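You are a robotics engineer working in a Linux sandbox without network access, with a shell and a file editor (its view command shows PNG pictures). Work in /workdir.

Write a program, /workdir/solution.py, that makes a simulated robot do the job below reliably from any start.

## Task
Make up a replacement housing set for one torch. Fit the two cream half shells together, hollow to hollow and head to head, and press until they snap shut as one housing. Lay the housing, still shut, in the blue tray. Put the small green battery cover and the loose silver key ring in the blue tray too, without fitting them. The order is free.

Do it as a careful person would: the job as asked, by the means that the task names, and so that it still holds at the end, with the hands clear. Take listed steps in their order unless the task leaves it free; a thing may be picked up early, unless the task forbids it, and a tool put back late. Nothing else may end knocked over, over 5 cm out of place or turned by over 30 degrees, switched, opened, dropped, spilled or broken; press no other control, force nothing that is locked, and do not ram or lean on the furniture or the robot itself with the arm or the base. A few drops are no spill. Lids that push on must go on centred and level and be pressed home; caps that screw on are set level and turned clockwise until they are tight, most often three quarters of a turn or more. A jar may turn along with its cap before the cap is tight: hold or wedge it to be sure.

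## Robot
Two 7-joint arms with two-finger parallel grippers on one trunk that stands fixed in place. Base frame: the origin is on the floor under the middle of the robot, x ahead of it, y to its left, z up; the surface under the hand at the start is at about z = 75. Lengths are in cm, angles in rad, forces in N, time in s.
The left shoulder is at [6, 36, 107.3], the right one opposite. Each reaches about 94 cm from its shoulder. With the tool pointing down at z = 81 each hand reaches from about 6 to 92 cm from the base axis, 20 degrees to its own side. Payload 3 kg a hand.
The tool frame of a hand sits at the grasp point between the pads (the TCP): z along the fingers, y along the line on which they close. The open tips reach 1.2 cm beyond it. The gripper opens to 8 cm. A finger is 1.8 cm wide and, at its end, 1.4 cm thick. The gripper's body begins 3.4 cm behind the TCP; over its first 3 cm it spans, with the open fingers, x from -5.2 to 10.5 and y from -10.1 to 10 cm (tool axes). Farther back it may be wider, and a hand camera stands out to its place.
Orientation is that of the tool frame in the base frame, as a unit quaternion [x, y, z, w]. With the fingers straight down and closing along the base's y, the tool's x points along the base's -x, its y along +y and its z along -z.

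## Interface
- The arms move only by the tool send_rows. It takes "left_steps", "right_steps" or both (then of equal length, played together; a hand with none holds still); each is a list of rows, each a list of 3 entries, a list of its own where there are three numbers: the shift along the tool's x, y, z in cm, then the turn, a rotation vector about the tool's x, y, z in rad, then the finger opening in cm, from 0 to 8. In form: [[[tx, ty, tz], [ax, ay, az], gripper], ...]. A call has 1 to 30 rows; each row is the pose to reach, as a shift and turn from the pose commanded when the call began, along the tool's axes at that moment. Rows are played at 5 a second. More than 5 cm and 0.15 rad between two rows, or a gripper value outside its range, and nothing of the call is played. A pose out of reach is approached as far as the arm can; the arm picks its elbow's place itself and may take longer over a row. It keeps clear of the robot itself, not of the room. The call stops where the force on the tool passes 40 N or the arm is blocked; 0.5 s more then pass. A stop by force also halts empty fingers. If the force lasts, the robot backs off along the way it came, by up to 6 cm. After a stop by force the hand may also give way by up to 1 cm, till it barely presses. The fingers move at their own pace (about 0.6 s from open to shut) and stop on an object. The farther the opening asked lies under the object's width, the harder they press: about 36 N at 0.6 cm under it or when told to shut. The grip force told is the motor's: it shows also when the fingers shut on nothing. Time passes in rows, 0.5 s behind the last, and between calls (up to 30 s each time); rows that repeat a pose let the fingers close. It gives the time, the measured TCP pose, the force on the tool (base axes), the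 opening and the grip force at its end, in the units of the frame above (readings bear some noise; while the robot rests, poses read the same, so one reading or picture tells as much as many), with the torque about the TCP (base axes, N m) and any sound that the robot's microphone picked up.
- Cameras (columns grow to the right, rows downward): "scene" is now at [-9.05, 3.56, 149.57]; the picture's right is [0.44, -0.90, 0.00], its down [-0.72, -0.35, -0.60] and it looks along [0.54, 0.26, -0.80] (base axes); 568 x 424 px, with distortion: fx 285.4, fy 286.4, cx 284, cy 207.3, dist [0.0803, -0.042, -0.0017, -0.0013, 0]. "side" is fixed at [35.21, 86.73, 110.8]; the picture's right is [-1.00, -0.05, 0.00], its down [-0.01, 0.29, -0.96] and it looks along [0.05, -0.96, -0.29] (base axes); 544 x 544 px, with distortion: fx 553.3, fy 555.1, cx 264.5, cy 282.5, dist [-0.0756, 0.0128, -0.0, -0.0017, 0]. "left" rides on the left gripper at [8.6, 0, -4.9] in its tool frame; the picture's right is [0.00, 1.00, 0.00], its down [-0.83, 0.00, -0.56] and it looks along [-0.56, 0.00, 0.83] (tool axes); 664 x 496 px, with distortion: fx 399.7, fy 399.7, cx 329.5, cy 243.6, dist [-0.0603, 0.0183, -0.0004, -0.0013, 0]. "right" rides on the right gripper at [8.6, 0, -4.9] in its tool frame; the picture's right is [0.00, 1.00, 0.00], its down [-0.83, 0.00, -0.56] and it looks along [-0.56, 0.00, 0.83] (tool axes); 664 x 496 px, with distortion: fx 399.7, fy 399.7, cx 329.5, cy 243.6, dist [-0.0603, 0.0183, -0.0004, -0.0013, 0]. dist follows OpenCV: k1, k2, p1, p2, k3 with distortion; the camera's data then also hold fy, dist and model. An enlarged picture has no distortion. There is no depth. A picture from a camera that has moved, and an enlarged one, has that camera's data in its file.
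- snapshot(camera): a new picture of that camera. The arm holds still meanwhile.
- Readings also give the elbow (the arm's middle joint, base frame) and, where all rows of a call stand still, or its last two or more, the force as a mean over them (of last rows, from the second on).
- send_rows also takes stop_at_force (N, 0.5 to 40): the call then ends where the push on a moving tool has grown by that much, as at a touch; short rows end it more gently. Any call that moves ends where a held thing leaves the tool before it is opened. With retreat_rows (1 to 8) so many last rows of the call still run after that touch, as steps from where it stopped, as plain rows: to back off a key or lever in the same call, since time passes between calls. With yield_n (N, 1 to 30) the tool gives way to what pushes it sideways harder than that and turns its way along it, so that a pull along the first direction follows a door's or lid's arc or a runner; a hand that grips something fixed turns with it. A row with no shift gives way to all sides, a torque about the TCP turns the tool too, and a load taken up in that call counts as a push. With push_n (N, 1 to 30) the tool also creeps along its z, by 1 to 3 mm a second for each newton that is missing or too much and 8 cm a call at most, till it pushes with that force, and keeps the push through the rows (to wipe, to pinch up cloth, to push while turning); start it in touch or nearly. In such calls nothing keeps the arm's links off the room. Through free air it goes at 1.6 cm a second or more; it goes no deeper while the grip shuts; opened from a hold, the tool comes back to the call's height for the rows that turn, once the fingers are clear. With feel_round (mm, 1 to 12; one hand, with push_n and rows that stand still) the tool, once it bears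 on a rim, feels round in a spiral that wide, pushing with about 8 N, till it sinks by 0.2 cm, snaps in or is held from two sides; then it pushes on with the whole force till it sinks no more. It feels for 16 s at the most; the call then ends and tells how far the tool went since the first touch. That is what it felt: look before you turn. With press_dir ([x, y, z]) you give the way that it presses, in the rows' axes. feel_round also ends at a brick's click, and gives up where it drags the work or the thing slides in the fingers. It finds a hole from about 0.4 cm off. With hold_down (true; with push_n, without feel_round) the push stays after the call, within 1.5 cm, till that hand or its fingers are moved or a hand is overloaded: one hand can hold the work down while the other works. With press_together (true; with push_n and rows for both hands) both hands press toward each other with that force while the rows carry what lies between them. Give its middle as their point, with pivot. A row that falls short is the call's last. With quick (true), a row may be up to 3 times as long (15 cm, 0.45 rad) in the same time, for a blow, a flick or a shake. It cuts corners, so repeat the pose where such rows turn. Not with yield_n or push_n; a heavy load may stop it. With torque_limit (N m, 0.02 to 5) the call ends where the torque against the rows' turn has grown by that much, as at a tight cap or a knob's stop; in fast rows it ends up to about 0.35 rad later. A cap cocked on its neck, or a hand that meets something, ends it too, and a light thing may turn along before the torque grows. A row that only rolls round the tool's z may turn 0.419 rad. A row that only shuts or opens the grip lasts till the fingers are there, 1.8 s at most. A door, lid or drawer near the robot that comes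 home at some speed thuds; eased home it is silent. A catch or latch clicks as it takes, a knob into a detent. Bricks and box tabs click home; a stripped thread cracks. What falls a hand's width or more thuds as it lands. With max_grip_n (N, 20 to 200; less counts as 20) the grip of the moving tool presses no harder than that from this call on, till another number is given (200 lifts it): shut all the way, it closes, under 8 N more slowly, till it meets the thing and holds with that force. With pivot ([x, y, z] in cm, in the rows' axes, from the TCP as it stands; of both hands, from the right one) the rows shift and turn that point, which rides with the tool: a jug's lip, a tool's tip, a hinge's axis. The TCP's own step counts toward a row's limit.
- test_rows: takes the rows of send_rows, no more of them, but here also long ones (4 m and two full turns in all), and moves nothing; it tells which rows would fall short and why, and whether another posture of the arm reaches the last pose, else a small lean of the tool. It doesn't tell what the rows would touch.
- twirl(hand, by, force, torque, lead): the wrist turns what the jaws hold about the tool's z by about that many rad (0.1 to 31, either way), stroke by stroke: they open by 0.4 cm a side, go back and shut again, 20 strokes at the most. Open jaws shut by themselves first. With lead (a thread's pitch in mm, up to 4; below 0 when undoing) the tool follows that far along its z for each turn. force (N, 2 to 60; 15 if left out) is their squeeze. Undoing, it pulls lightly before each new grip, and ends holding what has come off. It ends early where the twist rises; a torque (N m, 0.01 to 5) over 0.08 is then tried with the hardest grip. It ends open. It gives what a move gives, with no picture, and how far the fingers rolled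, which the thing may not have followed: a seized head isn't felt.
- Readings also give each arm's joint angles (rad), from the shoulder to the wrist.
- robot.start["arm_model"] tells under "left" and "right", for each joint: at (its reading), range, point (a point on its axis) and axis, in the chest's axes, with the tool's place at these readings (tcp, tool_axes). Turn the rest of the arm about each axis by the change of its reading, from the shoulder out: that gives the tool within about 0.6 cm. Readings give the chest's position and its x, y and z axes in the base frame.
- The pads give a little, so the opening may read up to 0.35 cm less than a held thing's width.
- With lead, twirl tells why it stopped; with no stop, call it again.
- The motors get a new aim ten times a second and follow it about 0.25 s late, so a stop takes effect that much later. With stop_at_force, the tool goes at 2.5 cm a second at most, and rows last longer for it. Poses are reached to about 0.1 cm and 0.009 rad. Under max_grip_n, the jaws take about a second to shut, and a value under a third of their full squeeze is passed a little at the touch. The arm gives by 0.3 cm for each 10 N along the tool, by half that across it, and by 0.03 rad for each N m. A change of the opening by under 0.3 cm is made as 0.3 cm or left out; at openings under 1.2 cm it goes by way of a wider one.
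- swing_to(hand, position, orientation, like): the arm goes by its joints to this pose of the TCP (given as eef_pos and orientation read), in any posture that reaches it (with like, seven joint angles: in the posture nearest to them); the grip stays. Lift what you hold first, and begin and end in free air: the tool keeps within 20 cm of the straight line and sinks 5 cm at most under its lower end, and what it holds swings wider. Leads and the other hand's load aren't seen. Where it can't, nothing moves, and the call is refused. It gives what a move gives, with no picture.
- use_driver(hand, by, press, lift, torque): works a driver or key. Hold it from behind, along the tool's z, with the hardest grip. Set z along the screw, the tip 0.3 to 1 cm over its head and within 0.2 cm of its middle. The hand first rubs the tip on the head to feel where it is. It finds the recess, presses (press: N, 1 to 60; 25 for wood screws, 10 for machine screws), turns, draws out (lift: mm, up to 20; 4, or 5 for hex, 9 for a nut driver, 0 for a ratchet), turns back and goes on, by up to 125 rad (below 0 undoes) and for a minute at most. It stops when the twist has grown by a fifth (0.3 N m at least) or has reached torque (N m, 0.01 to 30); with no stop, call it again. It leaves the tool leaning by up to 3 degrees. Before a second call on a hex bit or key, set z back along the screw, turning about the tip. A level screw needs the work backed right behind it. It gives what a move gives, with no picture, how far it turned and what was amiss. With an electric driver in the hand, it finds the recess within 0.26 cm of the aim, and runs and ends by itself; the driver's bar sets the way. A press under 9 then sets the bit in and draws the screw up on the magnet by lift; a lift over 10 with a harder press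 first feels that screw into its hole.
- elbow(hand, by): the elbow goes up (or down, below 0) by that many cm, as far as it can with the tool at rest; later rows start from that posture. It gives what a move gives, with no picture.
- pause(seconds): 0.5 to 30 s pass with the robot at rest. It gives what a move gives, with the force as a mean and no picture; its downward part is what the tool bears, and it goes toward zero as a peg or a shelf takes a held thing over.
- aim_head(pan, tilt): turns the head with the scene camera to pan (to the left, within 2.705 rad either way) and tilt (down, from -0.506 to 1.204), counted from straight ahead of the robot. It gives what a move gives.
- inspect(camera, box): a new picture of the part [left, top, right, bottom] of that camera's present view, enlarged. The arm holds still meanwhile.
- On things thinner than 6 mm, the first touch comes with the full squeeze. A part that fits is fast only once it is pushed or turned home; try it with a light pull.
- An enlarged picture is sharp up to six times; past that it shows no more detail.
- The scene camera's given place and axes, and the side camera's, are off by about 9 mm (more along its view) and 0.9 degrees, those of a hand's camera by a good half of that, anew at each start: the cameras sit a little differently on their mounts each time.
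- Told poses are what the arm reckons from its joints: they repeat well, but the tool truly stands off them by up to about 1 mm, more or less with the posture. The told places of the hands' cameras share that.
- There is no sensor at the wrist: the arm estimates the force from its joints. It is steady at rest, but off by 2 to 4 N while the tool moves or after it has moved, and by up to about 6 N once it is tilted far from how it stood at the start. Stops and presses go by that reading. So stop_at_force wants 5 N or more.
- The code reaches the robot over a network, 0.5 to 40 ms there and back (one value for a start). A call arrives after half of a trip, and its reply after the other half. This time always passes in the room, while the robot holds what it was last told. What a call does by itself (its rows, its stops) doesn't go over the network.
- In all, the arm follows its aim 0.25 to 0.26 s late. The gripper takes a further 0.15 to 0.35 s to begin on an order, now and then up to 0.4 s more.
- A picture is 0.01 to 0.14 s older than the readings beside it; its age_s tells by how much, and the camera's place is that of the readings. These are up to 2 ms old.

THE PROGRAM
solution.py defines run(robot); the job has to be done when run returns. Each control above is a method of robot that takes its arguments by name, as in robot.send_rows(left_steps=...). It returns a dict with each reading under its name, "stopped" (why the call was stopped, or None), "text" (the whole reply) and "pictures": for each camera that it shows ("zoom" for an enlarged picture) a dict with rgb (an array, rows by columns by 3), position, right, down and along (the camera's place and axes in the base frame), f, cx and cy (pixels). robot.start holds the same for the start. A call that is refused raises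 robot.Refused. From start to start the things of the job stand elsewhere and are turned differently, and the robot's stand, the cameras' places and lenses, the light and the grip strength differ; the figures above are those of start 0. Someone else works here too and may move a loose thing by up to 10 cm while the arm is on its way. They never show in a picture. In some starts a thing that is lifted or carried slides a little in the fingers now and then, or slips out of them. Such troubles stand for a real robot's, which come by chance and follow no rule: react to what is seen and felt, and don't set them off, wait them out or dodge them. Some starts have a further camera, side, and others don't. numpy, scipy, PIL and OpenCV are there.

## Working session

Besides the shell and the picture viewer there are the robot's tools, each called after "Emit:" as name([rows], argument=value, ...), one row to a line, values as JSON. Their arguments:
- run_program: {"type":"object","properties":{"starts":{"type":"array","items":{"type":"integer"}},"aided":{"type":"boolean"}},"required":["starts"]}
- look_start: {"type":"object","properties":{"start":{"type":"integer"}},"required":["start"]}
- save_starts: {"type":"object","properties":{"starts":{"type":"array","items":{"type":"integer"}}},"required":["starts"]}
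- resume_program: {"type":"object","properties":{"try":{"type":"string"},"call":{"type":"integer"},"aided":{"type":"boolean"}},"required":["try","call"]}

Start 0 reads:
time: 0.0
left_eef_pos: [57.3, 34.93, 105.11]
left_orientation: [0.001, 1.0, 0.0, 0.0]
left_force: [0.0, 0.0, 0.0]
left_ft_torque: [0.0, 0.0, 0.0]
left_finger_gap: 8.0
left_grasp_force: 0.1
left_joint angles: [0.023, -0.08, -0.002, 2.218, 0.0, 1.004, 0.021]
left_elbow: [11.71, 35.9, 139.51]
right_eef_pos: [55.08, -13.1, 109.12]
right_orientation: [0.0, 1.0, 0.0, 0.0]
right_force: [0.0, 0.0, 0.0]
right_ft_torque: [0.0, 0.0, 0.0]
right_finger_gap: 8.0
right_grasp_force: 0.0
right_joint angles: [0.332, -0.033, 0.103, 2.056, 0.003, 1.119, 0.435]
right_elbow: [12.51, -32.91, 139.21]
chest position: [0.01, -0.01, 107.3]
chest axes: [[1.0, 0.0, 0.0], [0.0, 1.0, 0.0], [0.0, 0.0, 1.0]]
head pan, tilt: [0.45, 0.929]
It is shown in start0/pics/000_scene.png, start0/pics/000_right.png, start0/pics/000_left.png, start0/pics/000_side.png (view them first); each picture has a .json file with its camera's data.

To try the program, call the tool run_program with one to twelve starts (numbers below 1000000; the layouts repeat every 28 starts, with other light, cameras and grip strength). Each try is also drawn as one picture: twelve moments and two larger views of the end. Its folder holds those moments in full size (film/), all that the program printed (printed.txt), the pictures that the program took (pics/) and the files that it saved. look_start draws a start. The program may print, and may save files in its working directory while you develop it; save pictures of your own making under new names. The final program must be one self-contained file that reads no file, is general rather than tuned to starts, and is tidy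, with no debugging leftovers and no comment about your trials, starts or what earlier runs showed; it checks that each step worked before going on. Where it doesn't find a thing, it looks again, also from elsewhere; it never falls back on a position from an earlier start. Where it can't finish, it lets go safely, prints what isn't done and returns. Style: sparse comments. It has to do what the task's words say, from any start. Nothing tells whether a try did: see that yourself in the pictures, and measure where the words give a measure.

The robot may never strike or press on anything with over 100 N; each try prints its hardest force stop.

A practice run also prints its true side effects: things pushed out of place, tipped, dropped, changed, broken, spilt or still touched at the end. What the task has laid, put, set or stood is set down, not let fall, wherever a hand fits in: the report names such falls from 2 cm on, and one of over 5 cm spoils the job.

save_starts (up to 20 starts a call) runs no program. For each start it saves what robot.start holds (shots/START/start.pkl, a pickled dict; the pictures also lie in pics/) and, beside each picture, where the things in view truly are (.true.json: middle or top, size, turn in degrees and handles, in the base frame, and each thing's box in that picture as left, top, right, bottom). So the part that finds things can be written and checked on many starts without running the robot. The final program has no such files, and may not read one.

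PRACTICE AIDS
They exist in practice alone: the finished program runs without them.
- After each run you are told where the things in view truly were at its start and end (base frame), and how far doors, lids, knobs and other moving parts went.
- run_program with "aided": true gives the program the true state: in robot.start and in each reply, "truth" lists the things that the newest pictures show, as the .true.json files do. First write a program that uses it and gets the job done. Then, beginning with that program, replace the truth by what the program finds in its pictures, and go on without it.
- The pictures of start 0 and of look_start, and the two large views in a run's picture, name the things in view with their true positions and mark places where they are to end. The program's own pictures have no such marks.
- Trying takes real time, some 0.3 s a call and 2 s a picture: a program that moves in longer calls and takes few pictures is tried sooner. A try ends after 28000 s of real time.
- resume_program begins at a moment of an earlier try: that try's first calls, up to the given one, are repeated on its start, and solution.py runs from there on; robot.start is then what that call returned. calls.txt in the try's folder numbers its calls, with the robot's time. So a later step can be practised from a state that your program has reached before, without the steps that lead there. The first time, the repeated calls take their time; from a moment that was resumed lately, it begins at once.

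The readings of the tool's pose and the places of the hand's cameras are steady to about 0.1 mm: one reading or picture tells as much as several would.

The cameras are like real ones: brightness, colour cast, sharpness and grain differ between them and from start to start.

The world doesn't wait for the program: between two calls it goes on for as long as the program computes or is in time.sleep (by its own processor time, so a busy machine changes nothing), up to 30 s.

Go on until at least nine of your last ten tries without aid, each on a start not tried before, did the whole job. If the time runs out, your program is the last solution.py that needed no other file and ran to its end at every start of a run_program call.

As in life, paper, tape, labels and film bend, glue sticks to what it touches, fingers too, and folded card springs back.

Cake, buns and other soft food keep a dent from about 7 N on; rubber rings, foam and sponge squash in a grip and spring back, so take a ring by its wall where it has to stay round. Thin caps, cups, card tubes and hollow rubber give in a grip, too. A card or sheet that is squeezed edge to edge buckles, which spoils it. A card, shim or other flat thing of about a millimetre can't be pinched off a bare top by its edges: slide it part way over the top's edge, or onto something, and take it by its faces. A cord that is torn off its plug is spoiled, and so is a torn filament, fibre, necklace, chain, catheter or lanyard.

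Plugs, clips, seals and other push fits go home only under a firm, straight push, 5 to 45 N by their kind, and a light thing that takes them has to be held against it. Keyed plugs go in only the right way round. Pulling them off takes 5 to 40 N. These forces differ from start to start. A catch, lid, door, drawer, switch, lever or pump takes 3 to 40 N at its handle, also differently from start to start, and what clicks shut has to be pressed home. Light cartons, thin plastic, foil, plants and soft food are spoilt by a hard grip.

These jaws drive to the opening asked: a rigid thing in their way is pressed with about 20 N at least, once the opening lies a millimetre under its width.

```bash
cd /workdir; ls -laR . | head -50; cat start0/pics/*.json; nproc; free -g; python3 -c "import cv2, scipy, numpy, sys; print(cv2.__version__, scipy.__version__, numpy.__version__, sys.version)"; pip list 2>/dev/null
```

```text
.:
total 16
drwxr-xr-x  4 agent agent 4096 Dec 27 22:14 .
drwxr-xr-x 22 root  root  4096 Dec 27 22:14 ..
drwxr-xr-x  2 agent agent 4096 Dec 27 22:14 pics
drwxr-xr-x  3 agent agent 4096 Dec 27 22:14 start0

./pics:
total 8
drwxr-xr-x 2 agent agent 4096 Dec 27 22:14 .
drwxr-xr-x 4 agent agent 4096 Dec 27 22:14 ..

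./start0:
total 12
drwxr-xr-x 3 agent agent 4096 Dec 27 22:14 .
drwxr-xr-x 4 agent agent 4096 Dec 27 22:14 ..
drwxr-xr-x 2 agent agent 4096 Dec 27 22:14 pics

./start0/pics:
total 1848
drwxr-xr-x 2 agent agent   4096 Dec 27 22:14 .
drwxr-xr-x 3 agent agent   4096 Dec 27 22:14 ..
-rw-r--r-- 1 agent agent    270 Jan  1  1970 000_left.json
-rw-r--r-- 1 agent agent 474571 Jan  1  1970 000_left.png
-rw-r--r-- 1 agent agent    275 Jan  1  1970 000_right.json
-rw-r--r-- 1 agent agent 525753 Jan  1  1970 000_right.png
-rw-r--r-- 1 agent agent    270 Jan  1  1970 000_scene.json
-rw-r--r-- 1 agent agent 414675 Jan  1  1970 000_scene.png
-rw-r--r-- 1 agent agent    271 Jan  1  1970 000_side.json
-rw-r--r-- 1 agent agent 443699 Jan  1  1970 000_side.png
{"position": [48.72, 34.93, 109.92], "right": [0.0017, 1.0, 0.0], "down": [0.8265, -0.0015, 0.5629], "along": [0.5629, -0.001, -0.8265], "f": 399.7, "cx": 329.5, "cy": 243.6, "fy": 399.7, "dist": [-0.0603, 0.0183, -0.0004, -0.0013, 0], "model": "radial", "age_s": 0.112}{"position": [46.36, -13.14, 113.99], "right": [0.0012, 1.0, 0.0003], "down": [0.8269, -0.0011, 0.5625], "along": [0.5625, -0.0005, -0.8269], "f": 399.7, "cx": 329.5, "cy": 243.6, "fy": 399.7, "dist": [-0.0603, 0.0183, -0.0004, -0.0013, 0], "model": "radial", "age_s": 0.114}{"position": [-9.05, 3.56, 149.57], "right": [0.4359, -0.9, 0.0], "down": [-0.7205, -0.349, -0.5993], "along": [0.5393, 0.2612, -0.8005], "f": 285.4, "cx": 284.0, "cy": 207.3, "fy": 286.4, "dist": [0.0803, -0.042, -0.0017, -0.0013, 0], "model": "radial", "age_s": 0.108}{"position": [35.21, 86.73, 110.8], "right": [-0.9989, -0.0471, 0.0], "down": [-0.0136, 0.2889, -0.9572], "along": [0.0451, -0.9562, -0.2893], "f": 553.3, "cx": 264.5, "cy": 282.5, "fy": 555.1, "dist": [-0.0756, 0.0128, -0.0, -0.0017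, 0], "model": "radial", "age_s": 0.1}2
               total        used        free      shared  buff/cache   available
Mem:               3           0           3           0           0           3
Swap:              0           0           0
4.12.0 1.16.1 2.3.5 3.13.15 (main, Aug  5 2026, 12:25:43) [GCC 15.3.0]
```

View /workdir/start0/pics/000_scene.png

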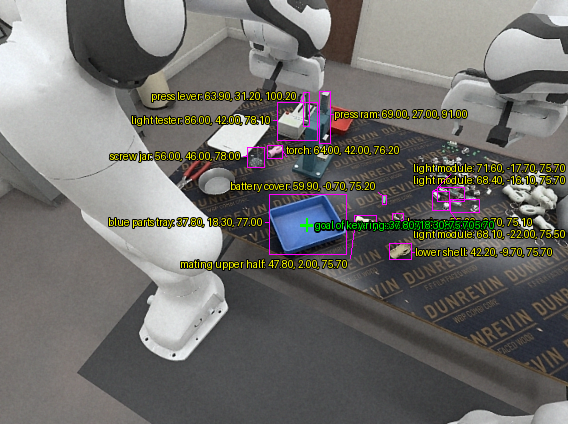

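View /workdir/start0/pics/000_right.png

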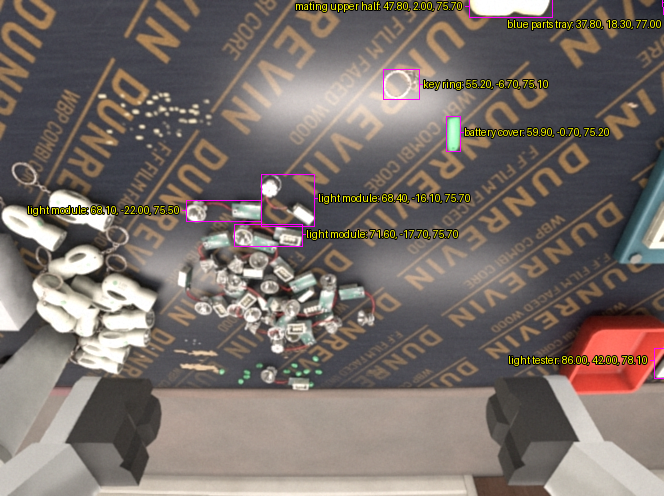

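View /workdir/start0/pics/000_left.png

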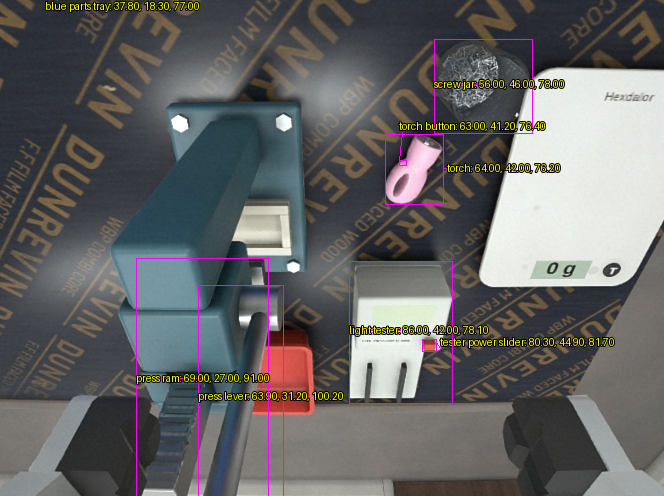

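View /workdir/start0/pics/000_side.png

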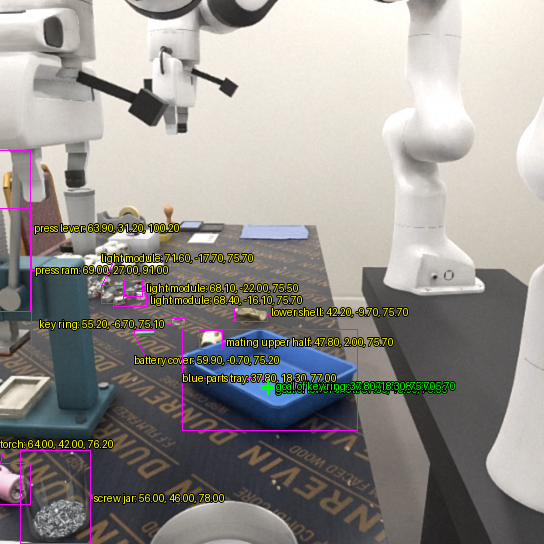

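Emit:
save_starts(starts=[0,1,2,3,4,5,6,7,8,9,10,11,12,13,14,15,16,17,18,19])

```text
shots/0: start.pkl, pics/000_scene.true.json, pics/000_right.true.json, pics/000_left.true.json, pics/000_side.true.json
shots/1: start.pkl, pics/000_scene.true.json, pics/000_right.true.json, pics/000_left.true.json, pics/000_side.true.json
shots/2: start.pkl, pics/000_scene.true.json, pics/000_right.true.json, pics/000_left.true.json, pics/000_side.true.json
shots/3: start.pkl, pics/000_scene.true.json, pics/000_right.true.json, pics/000_left.true.json, pics/000_side.true.json
shots/4: start.pkl, pics/000_scene.true.json, pics/000_right.true.json, pics/000_left.true.json, pics/000_side.true.json
shots/5: start.pkl, pics/000_scene.true.json, pics/000_right.true.json, pics/000_left.true.json, pics/000_side.true.json
shots/6: start.pkl, pics/000_scene.true.json, pics/000_right.true.json, pics/000_left.true.json, pics/000_side.true.json
shots/7: start.pkl, pics/000_scene.true.json, pics/000_right.true.json, pics/000_left.true.json, pics/000_side.true.json
shots/8: start.pkl, pics/000_scene.true.json, pics/000_right.true.json, pics/000_left.true.json, pics/000_side.true.json
shots/9: start.pkl, pics/000_scene.true.json, pics/000_right.true.json, pics/000_left.true.json, pics/000_side.true.json
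shots/10: start.pkl, pics/000_scene.true.json, pics/000_right.true.json, pics/000_left.true.json, pics/000_side.true.json
shots/11: start.pkl, pics/000_scene.true.json, pics/000_right.true.json, pics/000_left.true.json, pics/000_side.true.json
shots/12: start.pkl, pics/000_scene.true.json, pics/000_right.true.json, pics/000_left.true.json, pics/000_side.true.json
shots/13: start.pkl, pics/000_scene.true.json, pics/000_right.true.json, pics/000_left.true.json, pics/000_side.true.json
shots/14: start.pkl, pics/000_scene.true.json, pics/000_right.true.json, pics/000_left.true.json, pics/000_side.true.json
shots/15: start.pkl, pics/000_scene.true.json, pics/000_right.true.json, pics/000_left.true.json, pics/000_side.true.json
shots/16: start.pkl, pics/000_scene.true.json, pics/000_right.true.json, pics/000_left.true.json, pics/000_side.true.json
shots/17: start.pkl, pics/000_scene.true.json, pics/000_right.true.json, pics/000_left.true.json, pics/000_side.true.json
shots/18: start.pkl, pics/000_scene.true.json, pics/000_right.true.json, pics/000_left.true.json, pics/000_side.true.json
shots/19: start.pkl, pics/000_scene.true.json, pics/000_right.true.json, pics/000_left.true.json, pics/000_side.true.json
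```

Emit:
save_starts(starts=[20,21,22,23,24,25,26,27])

```text
shots/20: start.pkl, pics/000_scene.true.json, pics/000_right.true.json, pics/000_left.true.json, pics/000_side.true.json
shots/21: start.pkl, pics/000_scene.true.json, pics/000_right.true.json, pics/000_left.true.json, pics/000_side.true.json
shots/22: start.pkl, pics/000_scene.true.json, pics/000_right.true.json, pics/000_left.true.json, pics/000_side.true.json
shots/23: start.pkl, pics/000_scene.true.json, pics/000_right.true.json, pics/000_left.true.json, pics/000_side.true.json
shots/24: start.pkl, pics/000_scene.true.json, pics/000_right.true.json, pics/000_left.true.json, pics/000_side.true.json
shots/25: start.pkl, pics/000_scene.true.json, pics/000_right.true.json, pics/000_left.true.json, pics/000_side.true.json
shots/26: start.pkl, pics/000_scene.true.json, pics/000_right.true.json, pics/000_left.true.json, pics/000_side.true.json
shots/27: start.pkl, pics/000_scene.true.json, pics/000_right.true.json, pics/000_left.true.json, pics/000_side.true.json
```

```bash
cd /workdir; ls shots/0 shots/0/pics; cat shots/0/pics/000_scene.true.json; echo; cat shots/0/pics/000_right.true.json; python3 - <<'E'
import pickle
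s=pickle.load(open('shots/0/start.pkl','rb'))
for k,v in s.items():
    if k=='pictures':
        for c,p in v.items():
            print(c,{a:(b.shape if hasattr(b,'shape') else b) for a,b in p.items()})
    else: print(k,repr(v))
E
```

```text
shots/0:
pics
start.pkl

shots/0/pics:
000_left.json
000_left.png
000_left.true.json
000_right.json
000_right.png
000_right.true.json
000_scene.json
000_scene.png
000_scene.true.json
000_side.json
000_side.png
000_side.true.json
{"time_s": 0.0, "things": [{"name": "lower shell", "centre": [42.2, -9.7, 75.7], "size": [6.3, 3.2, 1.5], "yaw": 148.0, "tilt": 4, "foot_top_z": [74.7, 76.6], "box": [389, 243, 411, 259]}, {"name": "blue parts tray", "top": [37.8, 18.3, 75.3], "size": [13.2, 17.2], "yaw": -134.0}, {"name": "battery cover", "centre": [59.9, -0.7, 75.2], "size": [3.6, 1.3, 0.5], "yaw": -172.0, "tilt": 0, "foot_top_z": [75.0, 75.5], "box": [382, 195, 386, 204]}, {"name": "blue parts tray", "centre": [37.8, 18.3, 77.0], "size": [15.0, 19.0, 4.0], "yaw": -134.0, "tilt": 0, "foot_top_z": [75.0, 79.0], "box": [269, 194, 346, 254]}, {"name": "key ring", "centre": [55.2, -6.7, 75.1], "size": [2.6, 2.7, 0.3], "yaw": 157.0, "tilt": 0, "foot_top_z": [75.0, 75.2], "box": [392, 213, 403, 220]}, {"name": "press lever", "centre": [63.9, 31.2, 100.2], "handles": [[62.4, 31.4, 109.0]], "moves": "turns", "axis": [0.0, 1.0, 0.0], "pivot": [65.4, 31.0, 92.0], "now": -0.0, "shut_open": [0.0, 100.0], "box": [303, 92, 309, 126]}, {"name": "press ram", "centre": [69.0, 27.0, 91.0], "moves": "slides", "axis": [0.0, 0.0, -1.0], "now": -0.0, "shut_open": [0.0, 5.2], "box": [319, 91, 330, 143]}, {"name": "screw jar", "centre": [56.0, 46.0, 78.0], "size": [5.4, 5.4, 6.0], "yaw": 90.0, "tilt": 0, "foot_top_z": [75.0, 81.0], "box": [247, 147, 264, 167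]}, {"name": "torch button", "centre": [63.0, 41.2, 76.4], "handles": [[62.9, 41.1, 76.5]], "moves": "slides", "axis": [0.84, 0.51, -0.17], "now": -0.0, "shut_open": [0.0, 0.1]}, {"name": "torch", "centre": [64.0, 42.0, 76.2], "size": [6.3, 2.6, 3.2], "yaw": 159.0, "tilt": 101, "foot_top_z": [74.5, 77.9], "box": [267, 145, 282, 158]}, {"name": "tester power slider", "centre": [80.3, 44.9, 81.7], "handles": [[80.3, 44.9, 81.8]], "moves": "slides", "axis": [-1.0, 0.0, 0.0], "now": 0.0, "shut_open": [0.0, 1.0]}, {"name": "light module", "centre": [68.4, -16.1, 75.7], "size": [3.0, 1.6, 1.1], "yaw": -131.0, "tilt": 102, "foot_top_z": [74.8, 76.6], "box": [432, 191, 449, 210]}, {"name": "light module", "centre": [68.1, -22.0, 75.5], "size": [3.0, 1.6, 1.1], "yaw": -96.0, "tilt": 180, "foot_top_z": [75.0, 76.1], "box": [450, 199, 479, 212]}, {"name": "light tester", "centre": [86.0, 42.0, 78.1], "size": [9.0, 23.0, 6.2], "yaw": 90.0, "tilt": 0, "foot_top_z": [75.0, 81.2], "box": [277, 102, 317, 140]}, {"name": "mating upper half", "centre": [47.8, 2.0, 75.7], "size": [6.3, 3.2, 1.3], "yaw": 90.0, "tilt": 0, "foot_top_z": [75.0, 76.3], "box": [354, 215, 376, 229]}, {"name": "light module", "centre": [71.6, -17.7, 75.7], "size": [3.0, 1.6, 1.1], "yaw": -106.0, "tilt": 6, "foot_top_z": [75.0, 76.4], "box": [437, 187, 464, 201]}]}
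{"time_s": 0.0, "things": [{"name": "lower shell", "centre": [42.2, -9.7, 75.7], "size": [6.3, 3.2, 1.5], "yaw": 148.0, "tilt": 4, "foot_top_z": [74.7, 76.6]}, {"name": "blue parts tray", "top": [37.8, 18.3, 75.3], "size": [13.2, 17.2], "yaw": -134.0}, {"name": "battery cover", "centre": [59.9, -0.7, 75.2], "size": [3.6, 1.3, 0.5], "yaw": -172.0, "tilt": 0, "foot_top_z": [75.0, 75.5], "box": [446, 116, 460, 151]}, {"name": "blue parts tray", "centre": [37.8, 18.3, 77.0], "size": [15.0, 19.0, 4.0], "yaw": -134.0, "tilt": 0, "foot_top_z": [75.0, 79.0], "box": [662, -11, 668, 2]}, {"name": "key ring", "centre": [55.2, -6.7, 75.1], "size": [2.6, 2.7, 0.3], "yaw": 157.0, "tilt": 0, "foot_top_z": [75.0, 75.2], "box": [383, 69, 419, 99]}, {"name": "press lever", "centre": [63.9, 31.2, 100.2], "handles": [[62.4, 31.4, 109.0]], "moves": "turns", "axis": [0.0, 1.0, 0.0], "pivot": [65.4, 31.0, 92.0], "now": -0.0, "shut_open": [0.0, 100.0]}, {"name": "press ram", "centre": [69.0, 27.0, 91.0], "moves": "slides", "axis": [0.0, 0.0, -1.0], "now": -0.0, "shut_open": [0.0, 5.2]}, {"name": "screw jar", "centre": [56.0, 46.0, 78.0], "size": [5.4, 5.4, 6.0], "yaw": 90.0, "tilt": 0, "foot_top_z": [75.0, 81.0]}, {"name": "torch button", "centre": [63.0, 41.2, 76.4], "handles": [[62.9, 41.1, 76.5]], "moves": "slides", "axis": [0.84, 0.51, -0.17], "now": -0.0, "shut_open": [0.0, 0.1]}, {"name": "torch", "centre": [64.0, 42.0, 76.2], "size": [6.3, 2.6, 3.2], "yaw": 159.0, "tilt": 101, "foot_top_z": [74.5, 77.9]}, {"name": "tester power slider", "centre": [80.3, 44.9, 81.7], "handles": [[80.3, 44.9, 81.8]], "moves": "slides", "axis": [-1.0, 0.0, 0.0], "now": 0.0, "shut_open": [0.0, 1.0]}, {"name": "light module", "centre": [68.4, -16.1, 75.7], "size": [3.0, 1.6, 1.1], "yaw": -131.0, "tilt": 102,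 "foot_top_z": [74.8, 76.6], "box": [261, 174, 314, 226]}, {"name": "light module", "centre": [68.1, -22.0, 75.5], "size": [3.0, 1.6, 1.1], "yaw": -96.0, "tilt": 180, "foot_top_z": [75.0, 76.1], "box": [186, 200, 261, 221]}, {"name": "light tester", "centre": [86.0, 42.0, 78.1], "size": [9.0, 23.0, 6.2], "yaw": 90.0, "tilt": 0, "foot_top_z": [75.0, 81.2], "box": [654, 348, 671, 378]}, {"name": "mating upper half", "centre": [47.8, 2.0, 75.7], "size": [6.3, 3.2, 1.3], "yaw": 90.0, "tilt": 0, "foot_top_z": [75.0, 76.3], "box": [469, -16, 552, 17]}, {"name": "light module", "centre": [71.6, -17.7, 75.7], "size": [3.0, 1.6, 1.1], "yaw": -106.0, "tilt": 6, "foot_top_z": [75.0, 76.4], "box": [234, 224, 302, 246]}]}stopped None
text 'time: 0.0\nleft_eef_pos: [57.3, 34.93, 105.11]\nleft_orientation: [0.001, 1.0, 0.0, 0.0]\nleft_force: [0.0, 0.0, 0.0]\nleft_ft_torque: [0.0, 0.0, 0.0]\nleft_finger_gap: 8.0\nleft_grasp_force: 0.1\nleft_joint angles: [0.023, -0.08, -0.002, 2.218, 0.0, 1.004, 0.021]\nleft_elbow: [11.71, 35.9, 139.51]\nright_eef_pos: [55.08, -13.1, 109.12]\nright_orientation: [0.0, 1.0, 0.0, 0.0]\nright_force: [0.0, 0.0, 0.0]\nright_ft_torque: [0.0, 0.0, 0.0]\nright_finger_gap: 8.0\nright_grasp_force: 0.0\nright_joint angles: [0.332, -0.033, 0.103, 2.056, 0.003, 1.119, 0.435]\nright_elbow: [12.51, -32.91, 139.21]\nchest position: [0.01, -0.01, 107.3]\nchest axes: [[1.0, 0.0, 0.0], [0.0, 1.0, 0.0], [0.0, 0.0, 1.0]]\nhead pan, tilt: [0.45, 0.929]'
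time 0.0
left_eef_pos [57.3, 34.93, 105.11]
left_orientation [0.001, 1.0, 0.0, 0.0]
left_force [0.0, 0.0, 0.0]
left_ft_torque [0.0, 0.0, 0.0]
left_finger_gap 8.0
left_grasp_force 0.1
left_joint angles [0.023, -0.08, -0.002, 2.218, 0.0, 1.004, 0.021]
left_elbow [11.71, 35.9, 139.51]
right_eef_pos [55.08, -13.1, 109.12]
right_orientation [0.0, 1.0, 0.0, 0.0]
right_force [0.0, 0.0, 0.0]
right_ft_torque [0.0, 0.0, 0.0]
right_finger_gap 8.0
right_grasp_force 0.0
right_joint angles [0.332, -0.033, 0.103, 2.056, 0.003, 1.119, 0.435]
right_elbow [12.51, -32.91, 139.21]
chest position [0.01, -0.01, 107.3]
chest axes [[1.0, 0.0, 0.0], [0.0, 1.0, 0.0], [0.0, 0.0, 1.0]]
head pan, tilt [0.45, 0.929]
scene {'position': (3,), 'right': (3,), 'down': (3,), 'along': (3,), 'f': 285.4, 'cx': 284.0, 'cy': 207.3, 'fy': 286.4, 'dist': (5,), 'model': 'radial', 'age_s': 0.108, 'rgb': (424, 568, 3)}
right {'position': (3,), 'right': (3,), 'down': (3,), 'along': (3,), 'f': 399.7, 'cx': 329.5, 'cy': 243.6, 'fy': 399.7, 'dist': (5,), 'model': 'radial', 'age_s': 0.114, 'rgb': (496, 664, 3)}
left {'position': (3,), 'right': (3,), 'down': (3,), 'along': (3,), 'f': 399.7, 'cx': 329.5, 'cy': 243.6, 'fy': 399.7, 'dist': (5,), 'model': 'radial', 'age_s': 0.112, 'rgb': (496, 664, 3)}
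side {'position': (3,), 'right': (3,), 'down': (3,), 'along': (3,), 'f': 553.3, 'cx': 264.5, 'cy': 282.5, 'fy': 555.1, 'dist': (5,), 'model': 'radial', 'age_s': 0.1, 'rgb': (544, 544, 3)}
arm_model {'left': {'at': [0.02321, -0.08063, -0.00209, 2.21796, -0.00052, 1.00356, 0.02059], 'range': [[-2.86234, 2.86234], [-1.72788, 1.72788], [-2.86234, 2.86234], [0.10472, 3.03687], [-2.86234, 2.86234], [-0.57596, 3.12414], [-3.64774, 2.07694]], 'point': [[6.0, 36.0, 0.0], [6.0, 36.0, 0.0], [3.45, 36.06, 31.5], [11.67, 35.88, 32.16], [48.5, 35.1, 18.52], [48.5, 35.1, 18.52], [57.3, 34.91, 7.82]], 'axis': [[0.0, 0.0, -1.0], [0.0233, 0.9997, 0.0], [0.0806, -0.0019, -0.9967], [0.0213, 0.9998, -0.0002], [-0.8436, 0.018, 0.5367], [0.0216, 0.9998, 0.0003], [-0.0007, -0.0003, 1.0]], 'slides': [False, False, False, False, False, False, False], 'tcp': [57.31, 34.92, -2.18], 'tool_axes': [[-1.0, 0.001, -0.0007], [0.001, 1.0, 0.0003], [0.0007, 0.0003, -1.0]]}, 'right': {'at': [0.33214, -0.03316, 0.10315, 2.056, 0.00384, 1.11823, 0.43389], 'range': [[-2.86234, 2.86234], [-1.72788, 1.72788], [-2.86234, 2.86234], [0.10472, 3.03687], [-2.86234, 2.86234], [-0.57596, 3.12414], [-3.64774, 2.07694]], 'point': [[6.0, -36.0, 0.0], [6.0, -36.0, 0.0], [5.01, -36.34, 31.58], [12.48, -32.86, 31.86], [47.09, -16.81, 22.5], [47.09, -16.81, 22.5], [55.08, -13.11, 11.8]], 'axis': [[0.0, 0.0, 1.0], [-0.3261, 0.9453, 0.0], [-0.0314, -0.0108, 0.9994], [-0.4216, 0.9068, -0.0034], [0.8163, 0.3779, -0.4369], [-0.4201, 0.9075, 0.0001], [0.0003, 0.0002, -1.0]], 'slides': [False, False, False, False, False, False, False], 'tcp': [55.08, -13.11, 1.8], 'tool_axes': [[-1.0, 0.0004, -0.0003], [0.0004, 1.0, 0.0002], [0.0003, 0.0002, -1.0]]}}
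```

```bash
cd /workdir; python3 - <<'E'
import pickle,json,glob
for i in range(28):
    s=pickle.load(open(f'shots/{i}/start.pkl','rb'))
    T={}
    for f in glob.glob(f'shots/{i}/pics/*.true.json'):
        for t in json.load(open(f))['things']:
            if 'centre' in t: T[t['name']]=t
    out=f"{i:2d} "
    for n in ['lower shell','mating upper half','battery cover','key ring','blue parts tray']:
        t=T.get(n)
        out+= f"| {t['centre']} {t['yaw']:.0f} {t['tilt']} " if t else '| none '
    print(out)
    print('      ',s['left_eef_pos'],s['right_eef_pos'],s['chest position'],s['head pan, tilt'],s['pictures']['scene']['position'],s['pictures']['scene']['f'],s['pictures']['right']['f'],s['pictures']['right']['rgb'].shape, T['press ram']['centre'], [k for k in T if k not in ['lower shell','mating upper half','battery cover','key ring','blue parts tray','press lever','press ram','screw jar','torch button','torch','tester power slider','light module','light tester']])
E
```

```text
 0 | [42.2, -9.7, 75.7] 148 4 | [47.8, 2.0, 75.7] 90 0 | [59.9, -0.7, 75.2] -172 0 | [55.2, -6.7, 75.1] 157 0 | [37.8, 18.3, 77.0] -134 0 
       [57.3, 34.93, 105.11] [55.08, -13.1, 109.12] [0.01, -0.01, 107.3] [0.45, 0.929] [ -9.05   3.56 149.57] 285.4 399.7 (496, 664, 3) [69.0, 27.0, 91.0] []
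 1 | [57.3, -21.2, 75.7] 10 4 | none | [72.6, -0.9, 75.2] -176 0 | [62.9, 2.2, 75.1] 80 0 | [44.5, 22.3, 77.0] 171 0 
       [53.55, 28.59, 109.51] [62.94, -25.04, 108.15] [-0.01, 0.02, 107.3] [-0.03, 0.75] [ -7.18  -0.28 151.12] 243.9 399.7 (496, 664, 3) [79.0, 27.0, 91.0] []
 2 | [34.5, 1.9, 75.7] -36 4 | none | [61.6, -22.3, 75.2] -140 0 | [60.6, -28.3, 75.1] -29 0 | [35.9, 26.6, 77.0] 40 0 
       [60.8, 28.64, 108.42] [64.46, -24.52, 109.66] [-0.0, -0.02, 107.29] [0.267, 0.845] [ -8.02   2.29 150.26] 286.6 399.7 (496, 664, 3) [69.0, 22.0, 91.0] []
 3 | [48.8, -24.6, 75.7] 133 4 | [57.8, -3.0, 75.7] 90 0 | [64.1, -7.2, 75.2] -121 0 | [69.2, -8.4, 75.1] 42 0 | [43.7, 8.8, 77.0] -159 0 
       [61.43, 14.03, 109.76] [54.28, -28.42, 109.13] [-0.0, -0.01, 107.32] [-0.353, 0.777] [ -7.87  -3.13 150.88] 246.2 399.7 (496, 664, 3) [79.0, 22.0, 91.0] []
 4 | [32.5, -0.9, 75.7] -61 4 | [47.8, -3.0, 75.7] 90 0 | [55.6, -13.2, 75.2] -49 0 | [54.3, -26.3, 75.1] -47 0 | [43.8, 13.5, 77.0] 98 0 
       [55.44, 18.35, 102.74] [49.21, -23.83, 101.88] [-0.0, 0.0, 107.3] [0.133, 0.829] [ -7.68   1.16 150.41] 245.3 399.7 (496, 664, 3) [69.0, 22.0, 91.0] []
 5 | [42.5, -36.4, 75.7] 54 4 | [52.8, -3.0, 75.7] 90 0 | [60.9, -8.8, 75.2] 75 0 | [64.2, -20.2, 75.1] -120 0 | [49.9, 16.7, 77.0] 41 0 
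       [54.89, 20.91, 101.86] [51.84, -32.71, 106.01] [0.01, 0.0, 107.29] [0.024, 0.953] [ -8.41   0.19 149.37] 263.7 399.7 (496, 664, 3) [74.0, 22.0, 91.0] ['steel parts dish']
 6 | [41.9, -12.2, 75.7] 126 4 | [52.8, -3.0, 75.7] 90 0 | [66.5, -7.4, 75.2] -137 0 | [61.3, -15.6, 75.1] 24 0 | [42.4, 28.4, 77.0] 98 0 
       [55.5, 30.54, 111.01] [57.56, -19.97, 101.06] [-0.01, 0.01, 107.29] [0.084, 1.11] [ -9.61   0.56 148.21] 245.5 399.7 (496, 664, 3) [74.0, 22.0, 91.0] []
 7 | [47.9, -11.0, 75.7] 13 4 | [57.8, -8.0, 75.7] 90 0 | [69.2, -9.3, 75.2] -138 0 | [68.1, -22.5, 75.1] -165 0 | [47.0, 16.1, 77.0] 135 0 
       [52.79, 15.38, 100.89] [54.11, -23.32, 106.6] [-0.02, -0.01, 107.31] [-0.061, 0.752] [ -7.2   -0.55 151.11] 266.3 399.7 (496, 664, 3) [79.0, 17.0, 91.0] ['steel parts dish']
 8 | [34.9, -20.2, 75.7] 59 4 | [52.8, -8.0, 75.7] 90 0 | [64.9, -10.0, 75.2] -140 0 | [64.0, -23.2, 75.1] 138 0 | [40.5, 24.1, 77.0] 76 0 
       [55.95, 27.01, 102.07] [57.0, -22.39, 108.58] [-0.0, -0.0, 107.3] [0.25, 1.159] [-10.19   1.58 147.88] 242.8 399.7 (496, 664, 3) [74.0, 17.0, 91.0] ['steel parts dish', 'kitchen scale']
 9 | [54.8, 8.6, 75.7] -2 4 | none | [59.8, -5.0, 75.2] -128 0 | [67.1, -12.3, 75.1] 108 0 | [40.5, 28.4, 77.0] -102 0 Traceback (most recent call last):
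  File "<stdin>", line 13, in <module>
KeyError: 'press ram'
```

```bash
cd /workdir; mkdir -p dev; python3 - <<'E'
import cv2,numpy as np
ims=[cv2.imread(f'shots/{i}/pics/000_scene.png') for i in range(12)]
print([i.shape for i in ims])
ims=[cv2.resize(i,(568,424)) for i in ims]
cv2.imwrite('dev/m.png',np.vstack([np.hstack(ims[r*3:r*3+3]) for r in range(4)]))
E
```

```text
[(424, 568, 3), (424, 568, 3), (424, 568, 3), (424, 568, 3), (424, 568, 3), (424, 568, 3), (424, 568, 3), (424, 568, 3), (424, 568, 3), (424, 568, 3), (424, 568, 3), (424, 568, 3)]
```

View /workdir/dev/m.png

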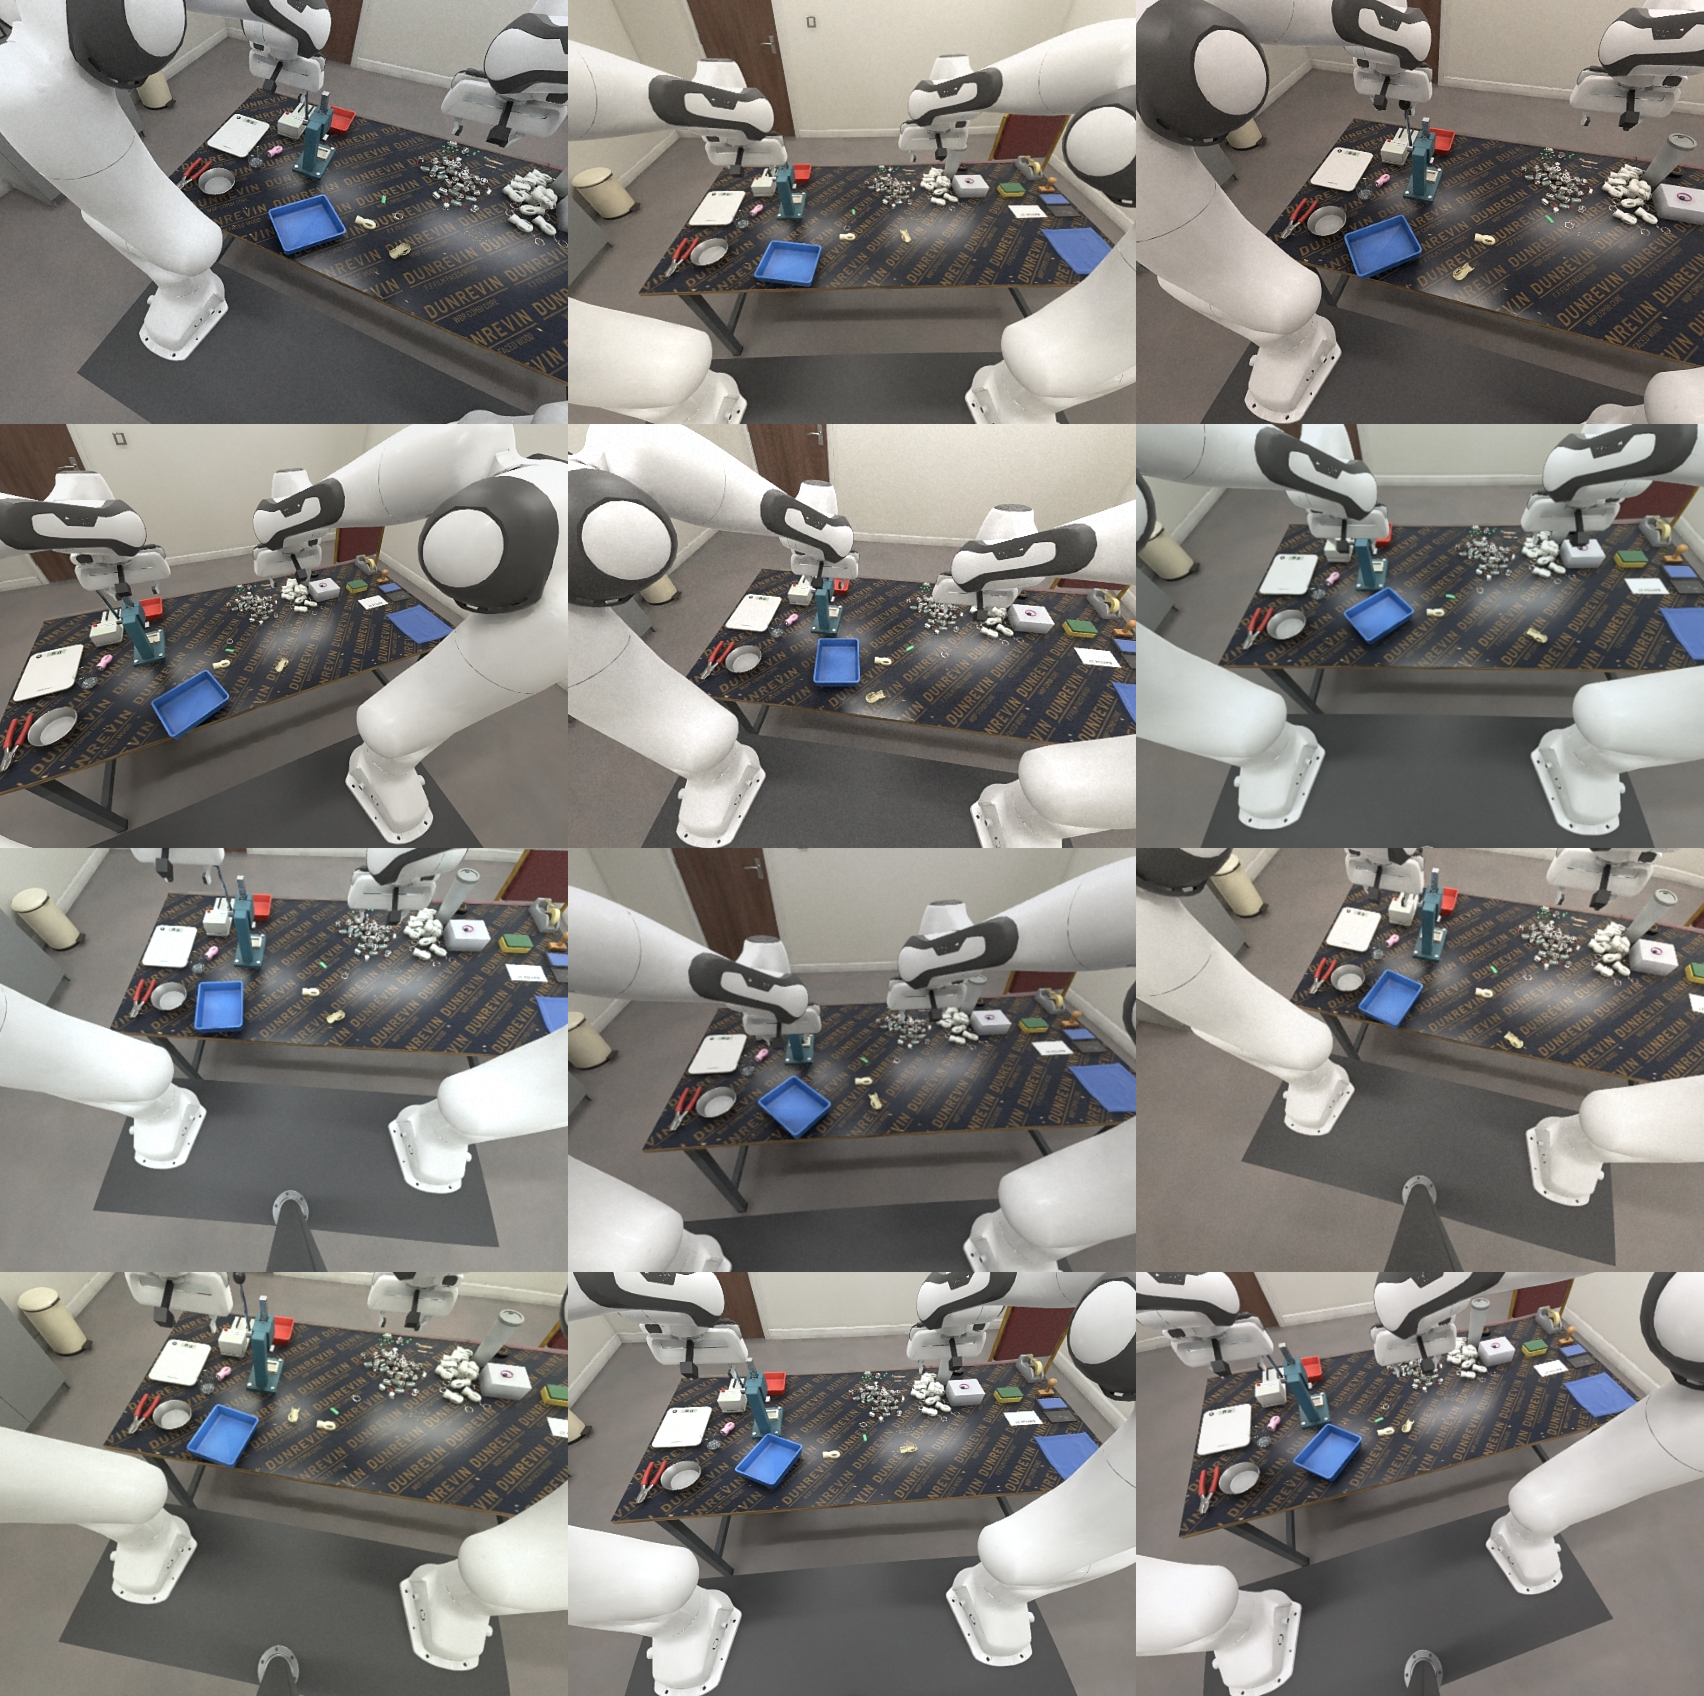

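```bash
cd /workdir; python3 - <<'E'
import pickle,json,glob
for i in range(28):
    s=pickle.load(open(f'shots/{i}/start.pkl','rb'))
    T={}
    for f in glob.glob(f'shots/{i}/pics/*.true.json'):
        for t in json.load(open(f))['things']:
            if 'centre' in t: T[t['name']]=t
    out=f"{i:2d} "
    for n in ['lower shell','mating upper half','battery cover','key ring','blue parts tray']:
        t=T.get(n)
        out+= f"|{t['centre'][0]},{t['centre'][1]} {t['yaw']:.0f} {t['tilt']} " if t else '| none '
    print(out, '| L',[round(v) for v in s['left_eef_pos']],'R',[round(v) for v in s['right_eef_pos']],T.get('press lever',{}).get('handles'))
E
```

```text
 0 |42.2,-9.7 148 4 |47.8,2.0 90 0 |59.9,-0.7 -172 0 |55.2,-6.7 157 0 |37.8,18.3 -134 0  | L [57, 35, 105] R [55, -13, 109] [[62.4, 31.4, 109.0]]
 1 |57.3,-21.2 10 4 | none |72.6,-0.9 -176 0 |62.9,2.2 80 0 |44.5,22.3 171 0  | L [54, 29, 110] R [63, -25, 108] [[72.4, 31.4, 109.0]]
 2 |34.5,1.9 -36 4 | none |61.6,-22.3 -140 0 |60.6,-28.3 -29 0 |35.9,26.6 40 0  | L [61, 29, 108] R [64, -25, 110] [[62.4, 26.4, 109.0]]
 3 |48.8,-24.6 133 4 |57.8,-3.0 90 0 |64.1,-7.2 -121 0 |69.2,-8.4 42 0 |43.7,8.8 -159 0  | L [61, 14, 110] R [54, -28, 109] [[72.4, 26.4, 109.0]]
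 4 |32.5,-0.9 -61 4 |47.8,-3.0 90 0 |55.6,-13.2 -49 0 |54.3,-26.3 -47 0 |43.8,13.5 98 0  | L [55, 18, 103] R [49, -24, 102] [[62.4, 26.4, 109.0]]
 5 |42.5,-36.4 54 4 |52.8,-3.0 90 0 |60.9,-8.8 75 0 |64.2,-20.2 -120 0 |49.9,16.7 41 0  | L [55, 21, 102] R [52, -33, 106] [[67.4, 26.4, 109.0]]
 6 |41.9,-12.2 126 4 |52.8,-3.0 90 0 |66.5,-7.4 -137 0 |61.3,-15.6 24 0 |42.4,28.4 98 0  | L [56, 31, 111] R [58, -20, 101] [[67.4, 26.4, 109.0]]
 7 |47.9,-11.0 13 4 |57.8,-8.0 90 0 |69.2,-9.3 -138 0 |68.1,-22.5 -165 0 |47.0,16.1 135 0  | L [53, 15, 101] R [54, -23, 107] [[72.4, 21.4, 109.0]]
 8 |34.9,-20.2 59 4 |52.8,-8.0 90 0 |64.9,-10.0 -140 0 |64.0,-23.2 138 0 |40.5,24.1 76 0  | L [56, 27, 102] R [57, -22, 109] [[67.4, 21.4, 109.0]]
 9 |54.8,8.6 -2 4 | none |59.8,-5.0 -128 0 |67.1,-12.3 108 0 |40.5,28.4 -102 0  | L [46, 32, 109] R [68, -17, 102] [[67.4, 26.4, 109.0]]
10 |57.7,-27.4 104 4 | none |65.8,-11.5 2 0 |73.4,-11.8 145 0 |55.0,23.5 -119 0  | L [56, 30, 111] R [62, -32, 106] [[72.4, 31.4, 109.0]]
11 |57.5,-16.6 -40 4 |57.8,-8.0 90 0 |64.8,-6.8 -77 0 |71.1,-11.1 139 0 |52.6,13.2 47 0  | L [63, 26, 105] R [49, -19, 106] [[72.4, 21.4, 109.0]]
12 |32.6,-16.1 -26 4 |47.8,-3.0 90 0 |55.8,-19.3 28 0 |58.9,-32.0 80 0 |44.5,15.5 7 0  | L [55, 15, 106] R [48, -23, 106] [[62.4, 26.4, 109.0]]
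13 |51.2,-18.5 134 4 |52.8,-3.0 90 0 |68.2,-6.5 136 0 |63.6,-4.5 -99 0 |42.7,24.8 88 0  | L [49, 23, 104] R [63, -17, 106] [[67.4, 26.4, 109.0]]
14 |34.1,-11.4 44 4 |52.8,2.0 90 0 |62.9,2.9 141 0 |61.2,-4.8 -114 0 |36.9,16.0 -3 0  | L [48, 20, 106] R [58, -23, 102] [[67.4, 31.4, 109.0]]
15 |29.9,-20.2 -25 4 |47.8,-3.0 90 0 |60.3,-17.3 18 0 |60.3,-21.5 -27 0 |36.7,17.4 143 0  | L [60, 17, 109] R [50, -27, 102] [[62.4, 26.4, 109.0]]
16 |36.0,-7.9 86 4 |52.8,-8.0 90 0 |59.2,-6.3 -76 0 |67.2,-17.3 137 0 |49.8,13.6 179 0  | L [57, 25, 107] R [61, -22, 104] [[67.4, 21.4, 109.0]]
17 |45.6,-12.7 49 4 |47.8,-3.0 90 0 |59.1,-22.9 -94 0 |60.1,-10.1 -113 0 |43.4,17.0 110 0  | L [47, 13, 107] R [50, -22, 110] [[62.4, 26.4, 109.0]]
18 |45.4,1.8 71 4 |52.8,-3.0 90 0 |60.2,-14.1 172 0 |65.2,-27.0 121 0 |39.3,24.8 109 0  | L [51, 20, 103] R [61, -30, 108] [[67.4, 26.4, 109.0]]
19 |43.0,-6.3 -127 4 |57.8,-3.0 90 0 |64.0,-17.7 137 0 |73.1,-15.6 118 0 |45.3,25.1 23 0  | L [56, 29, 109] R [54, -17, 105] [[72.4, 26.4, 109.0]]
20 |45.7,-7.2 122 4 |57.8,2.0 90 0 |63.5,3.7 108 0 |62.3,-0.5 166 0 |46.6,22.0 -131 0  | L [52, 30, 111] R [49, -16, 105] [[72.4, 31.4, 109.0]]
21 |45.7,-32.7 57 4 |52.8,-8.0 90 0 |61.3,-9.0 -59 0 |64.4,-23.1 141 0 |52.6,8.9 94 0  | L [59, 20, 104] R [51, -40, 107] [[67.4, 21.4, 109.0]]
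22 |40.5,3.0 -179 4 |52.8,2.0 90 0 |61.0,-10.5 -91 0 |58.4,-22.2 166 0 |48.9,28.1 -129 0  | L [51, 29, 108] R [63, -14, 110] [[67.4, 31.4, 109.0]]
23 |35.3,-3.7 -126 4 |47.8,-3.0 90 0 |52.7,-3.9 -26 0 |54.3,-27.3 108 0 |40.0,19.5 -16 0  | L [46, 16, 101] R [52, -22, 107] [[62.4, 26.4, 109.0]]
24 |42.7,-17.5 94 4 |52.8,-3.0 90 0 |67.6,-19.3 32 0 |61.4,-14.5 31 0 |40.3,28.1 67 0  | L [50, 23, 105] R [55, -27, 109] [[67.4, 26.4, 109.0]]
25 |54.1,-12.2 -17 4 | none |58.9,-19.5 6 0 |58.9,-36.1 -113 0 |49.6,20.0 44 0  | L [63, 24, 110] R [56, -30, 104] [[67.4, 26.4, 109.0]]
26 |37.1,-14.8 50 4 |52.8,-3.0 90 0 |61.4,-8.0 14 0 |58.7,-21.6 88 0 |40.7,23.9 -65 0  | L [48, 23, 106] R [53, -18, 101] [[67.4, 26.4, 109.0]]
27 |34.1,-19.3 -72 4 |52.8,2.0 90 0 |64.0,-1.9 43 0 |57.9,-28.6 -125 0 |51.7,25.1 7 0  | L [46, 17, 104] R [55, -27, 102] [[67.4, 31.4, 109.0]]
```

```bash
cd /workdir; cat > dev/lib.py <<'E'
import numpy as np, cv2, pickle
from scipy.spatial.transform import Rotation as Rot

def down(yaw, lean=0.0):
    # yaw 0: camera toward the robot
    return Rot.from_euler('z', yaw).as_matrix() @ np.diag([-1., 1., -1.]) @ Rot.from_euler('y', lean).as_matrix()

class Arm:
    def __init__(s, robot, name):
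        s.robot, s.name = robot, name
        s.take(robot.start); s.gap = s.last[name + '_finger_gap']
        s.gap = min(8, s.gap)
    def take(s, r):
        s.last = r
        s.p = np.array(r[s.name + '_eef_pos'], float)
        s.R = Rot.from_quat(r[s.name + '_orientation']).as_matrix()
        return r
    def rows(s, p, R, gap, step=4.0, turn=0.13):
        d = s.R.T @ (np.array(p) - s.p)
        w = Rot.from_matrix(s.R.T @ R).as_rotvec()
        n = max(1, int(np.ceil(max(np.linalg.norm(d) / step, np.linalg.norm(w) / turn))))
        return [[(d * k / n).tolist(), (w * k / n).tolist(), float(gap)] for k in range(1, n + 1)]
    def go(s, p, R=None, gap=None, step=4.0, hold=0, **kw):
        R = s.R if R is None else R
        if gap is not None: s.gap = gap
        while True:
            rows = s.rows(p, R, s.gap, step)
            rows += [rows[-1]] * hold
            r = s.take(s.robot.send_rows(**{s.name + '_steps': rows[:30]}, **kw))
            if len(rows) <= 30 or r['stopped']: return r
def truth(r, name):
    for t in r.get('truth', []):
        if t['name'] == name and 'centre' in t: return t
def project(pic, P):
    q = np.array(P, float) - pic['position']
    x, y, z = q @ pic['right'], q @ pic['down'], q @ pic['along']
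    return np.array([pic['cx'] + pic['f'] * x / z, pic['cy'] + pic['f'] * y / z]), z
E
cat > dev/e1.py <<'E'
def run(robot):
    print(type(robot.start['truth']), str(robot.start['truth'])[:300])
    a = Arm(robot, 'right')
    T = {n: truth(robot.start, n) for n in ['lower shell', 'mating upper half', 'battery cover', 'key ring']}
    first = True
    out = []
    for n, t in T.items():
        c = np.array(t['centre'])
        for yaw, lean in ([(0, -0.59), (0, 0.0), (1.2, 0.0), (-1.2, 0.0), (0, 0.3)] if 'r ' in n and n[0] != 'b' else [(0, -0.59), (0, 0)]):
            R = down(yaw, -lean)
            p = c - R @ np.array([0, 0, 7.85])
            a.go([a.p[0], a.p[1], max(a.p[2], 88)])
            r = a.go([p[0], p[1], 88], R)
            r = a.go(p, R)
            if first:
                print(r['text']); print(list(r.keys()), list(r['pictures'].keys())); first = False
            pic = robot.snapshot(camera='right')['pictures']['right']
            uv, z = project(pic, c)
            h = 4.2 * pic['f'] / z
            rr = robot.inspect(camera='right', box=[int(uv[0] - h), int(uv[1] - h), int(uv[0] + h), int(uv[1] + h)])
            zp = rr['pictures']['zoom']
            print(n, yaw, lean, a.p, pic['along'], uv, z, zp['rgb'].shape, zp['f'], zp['cx'], zp['cy'], zp['along'])
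            out.append((n, yaw, lean, pic, zp))
    print(rr['text'])
    pickle.dump(out, open('views.pkl', 'wb'))
E
cat dev/lib.py dev/e1.py > solution.py
```

```text
(no output)
```

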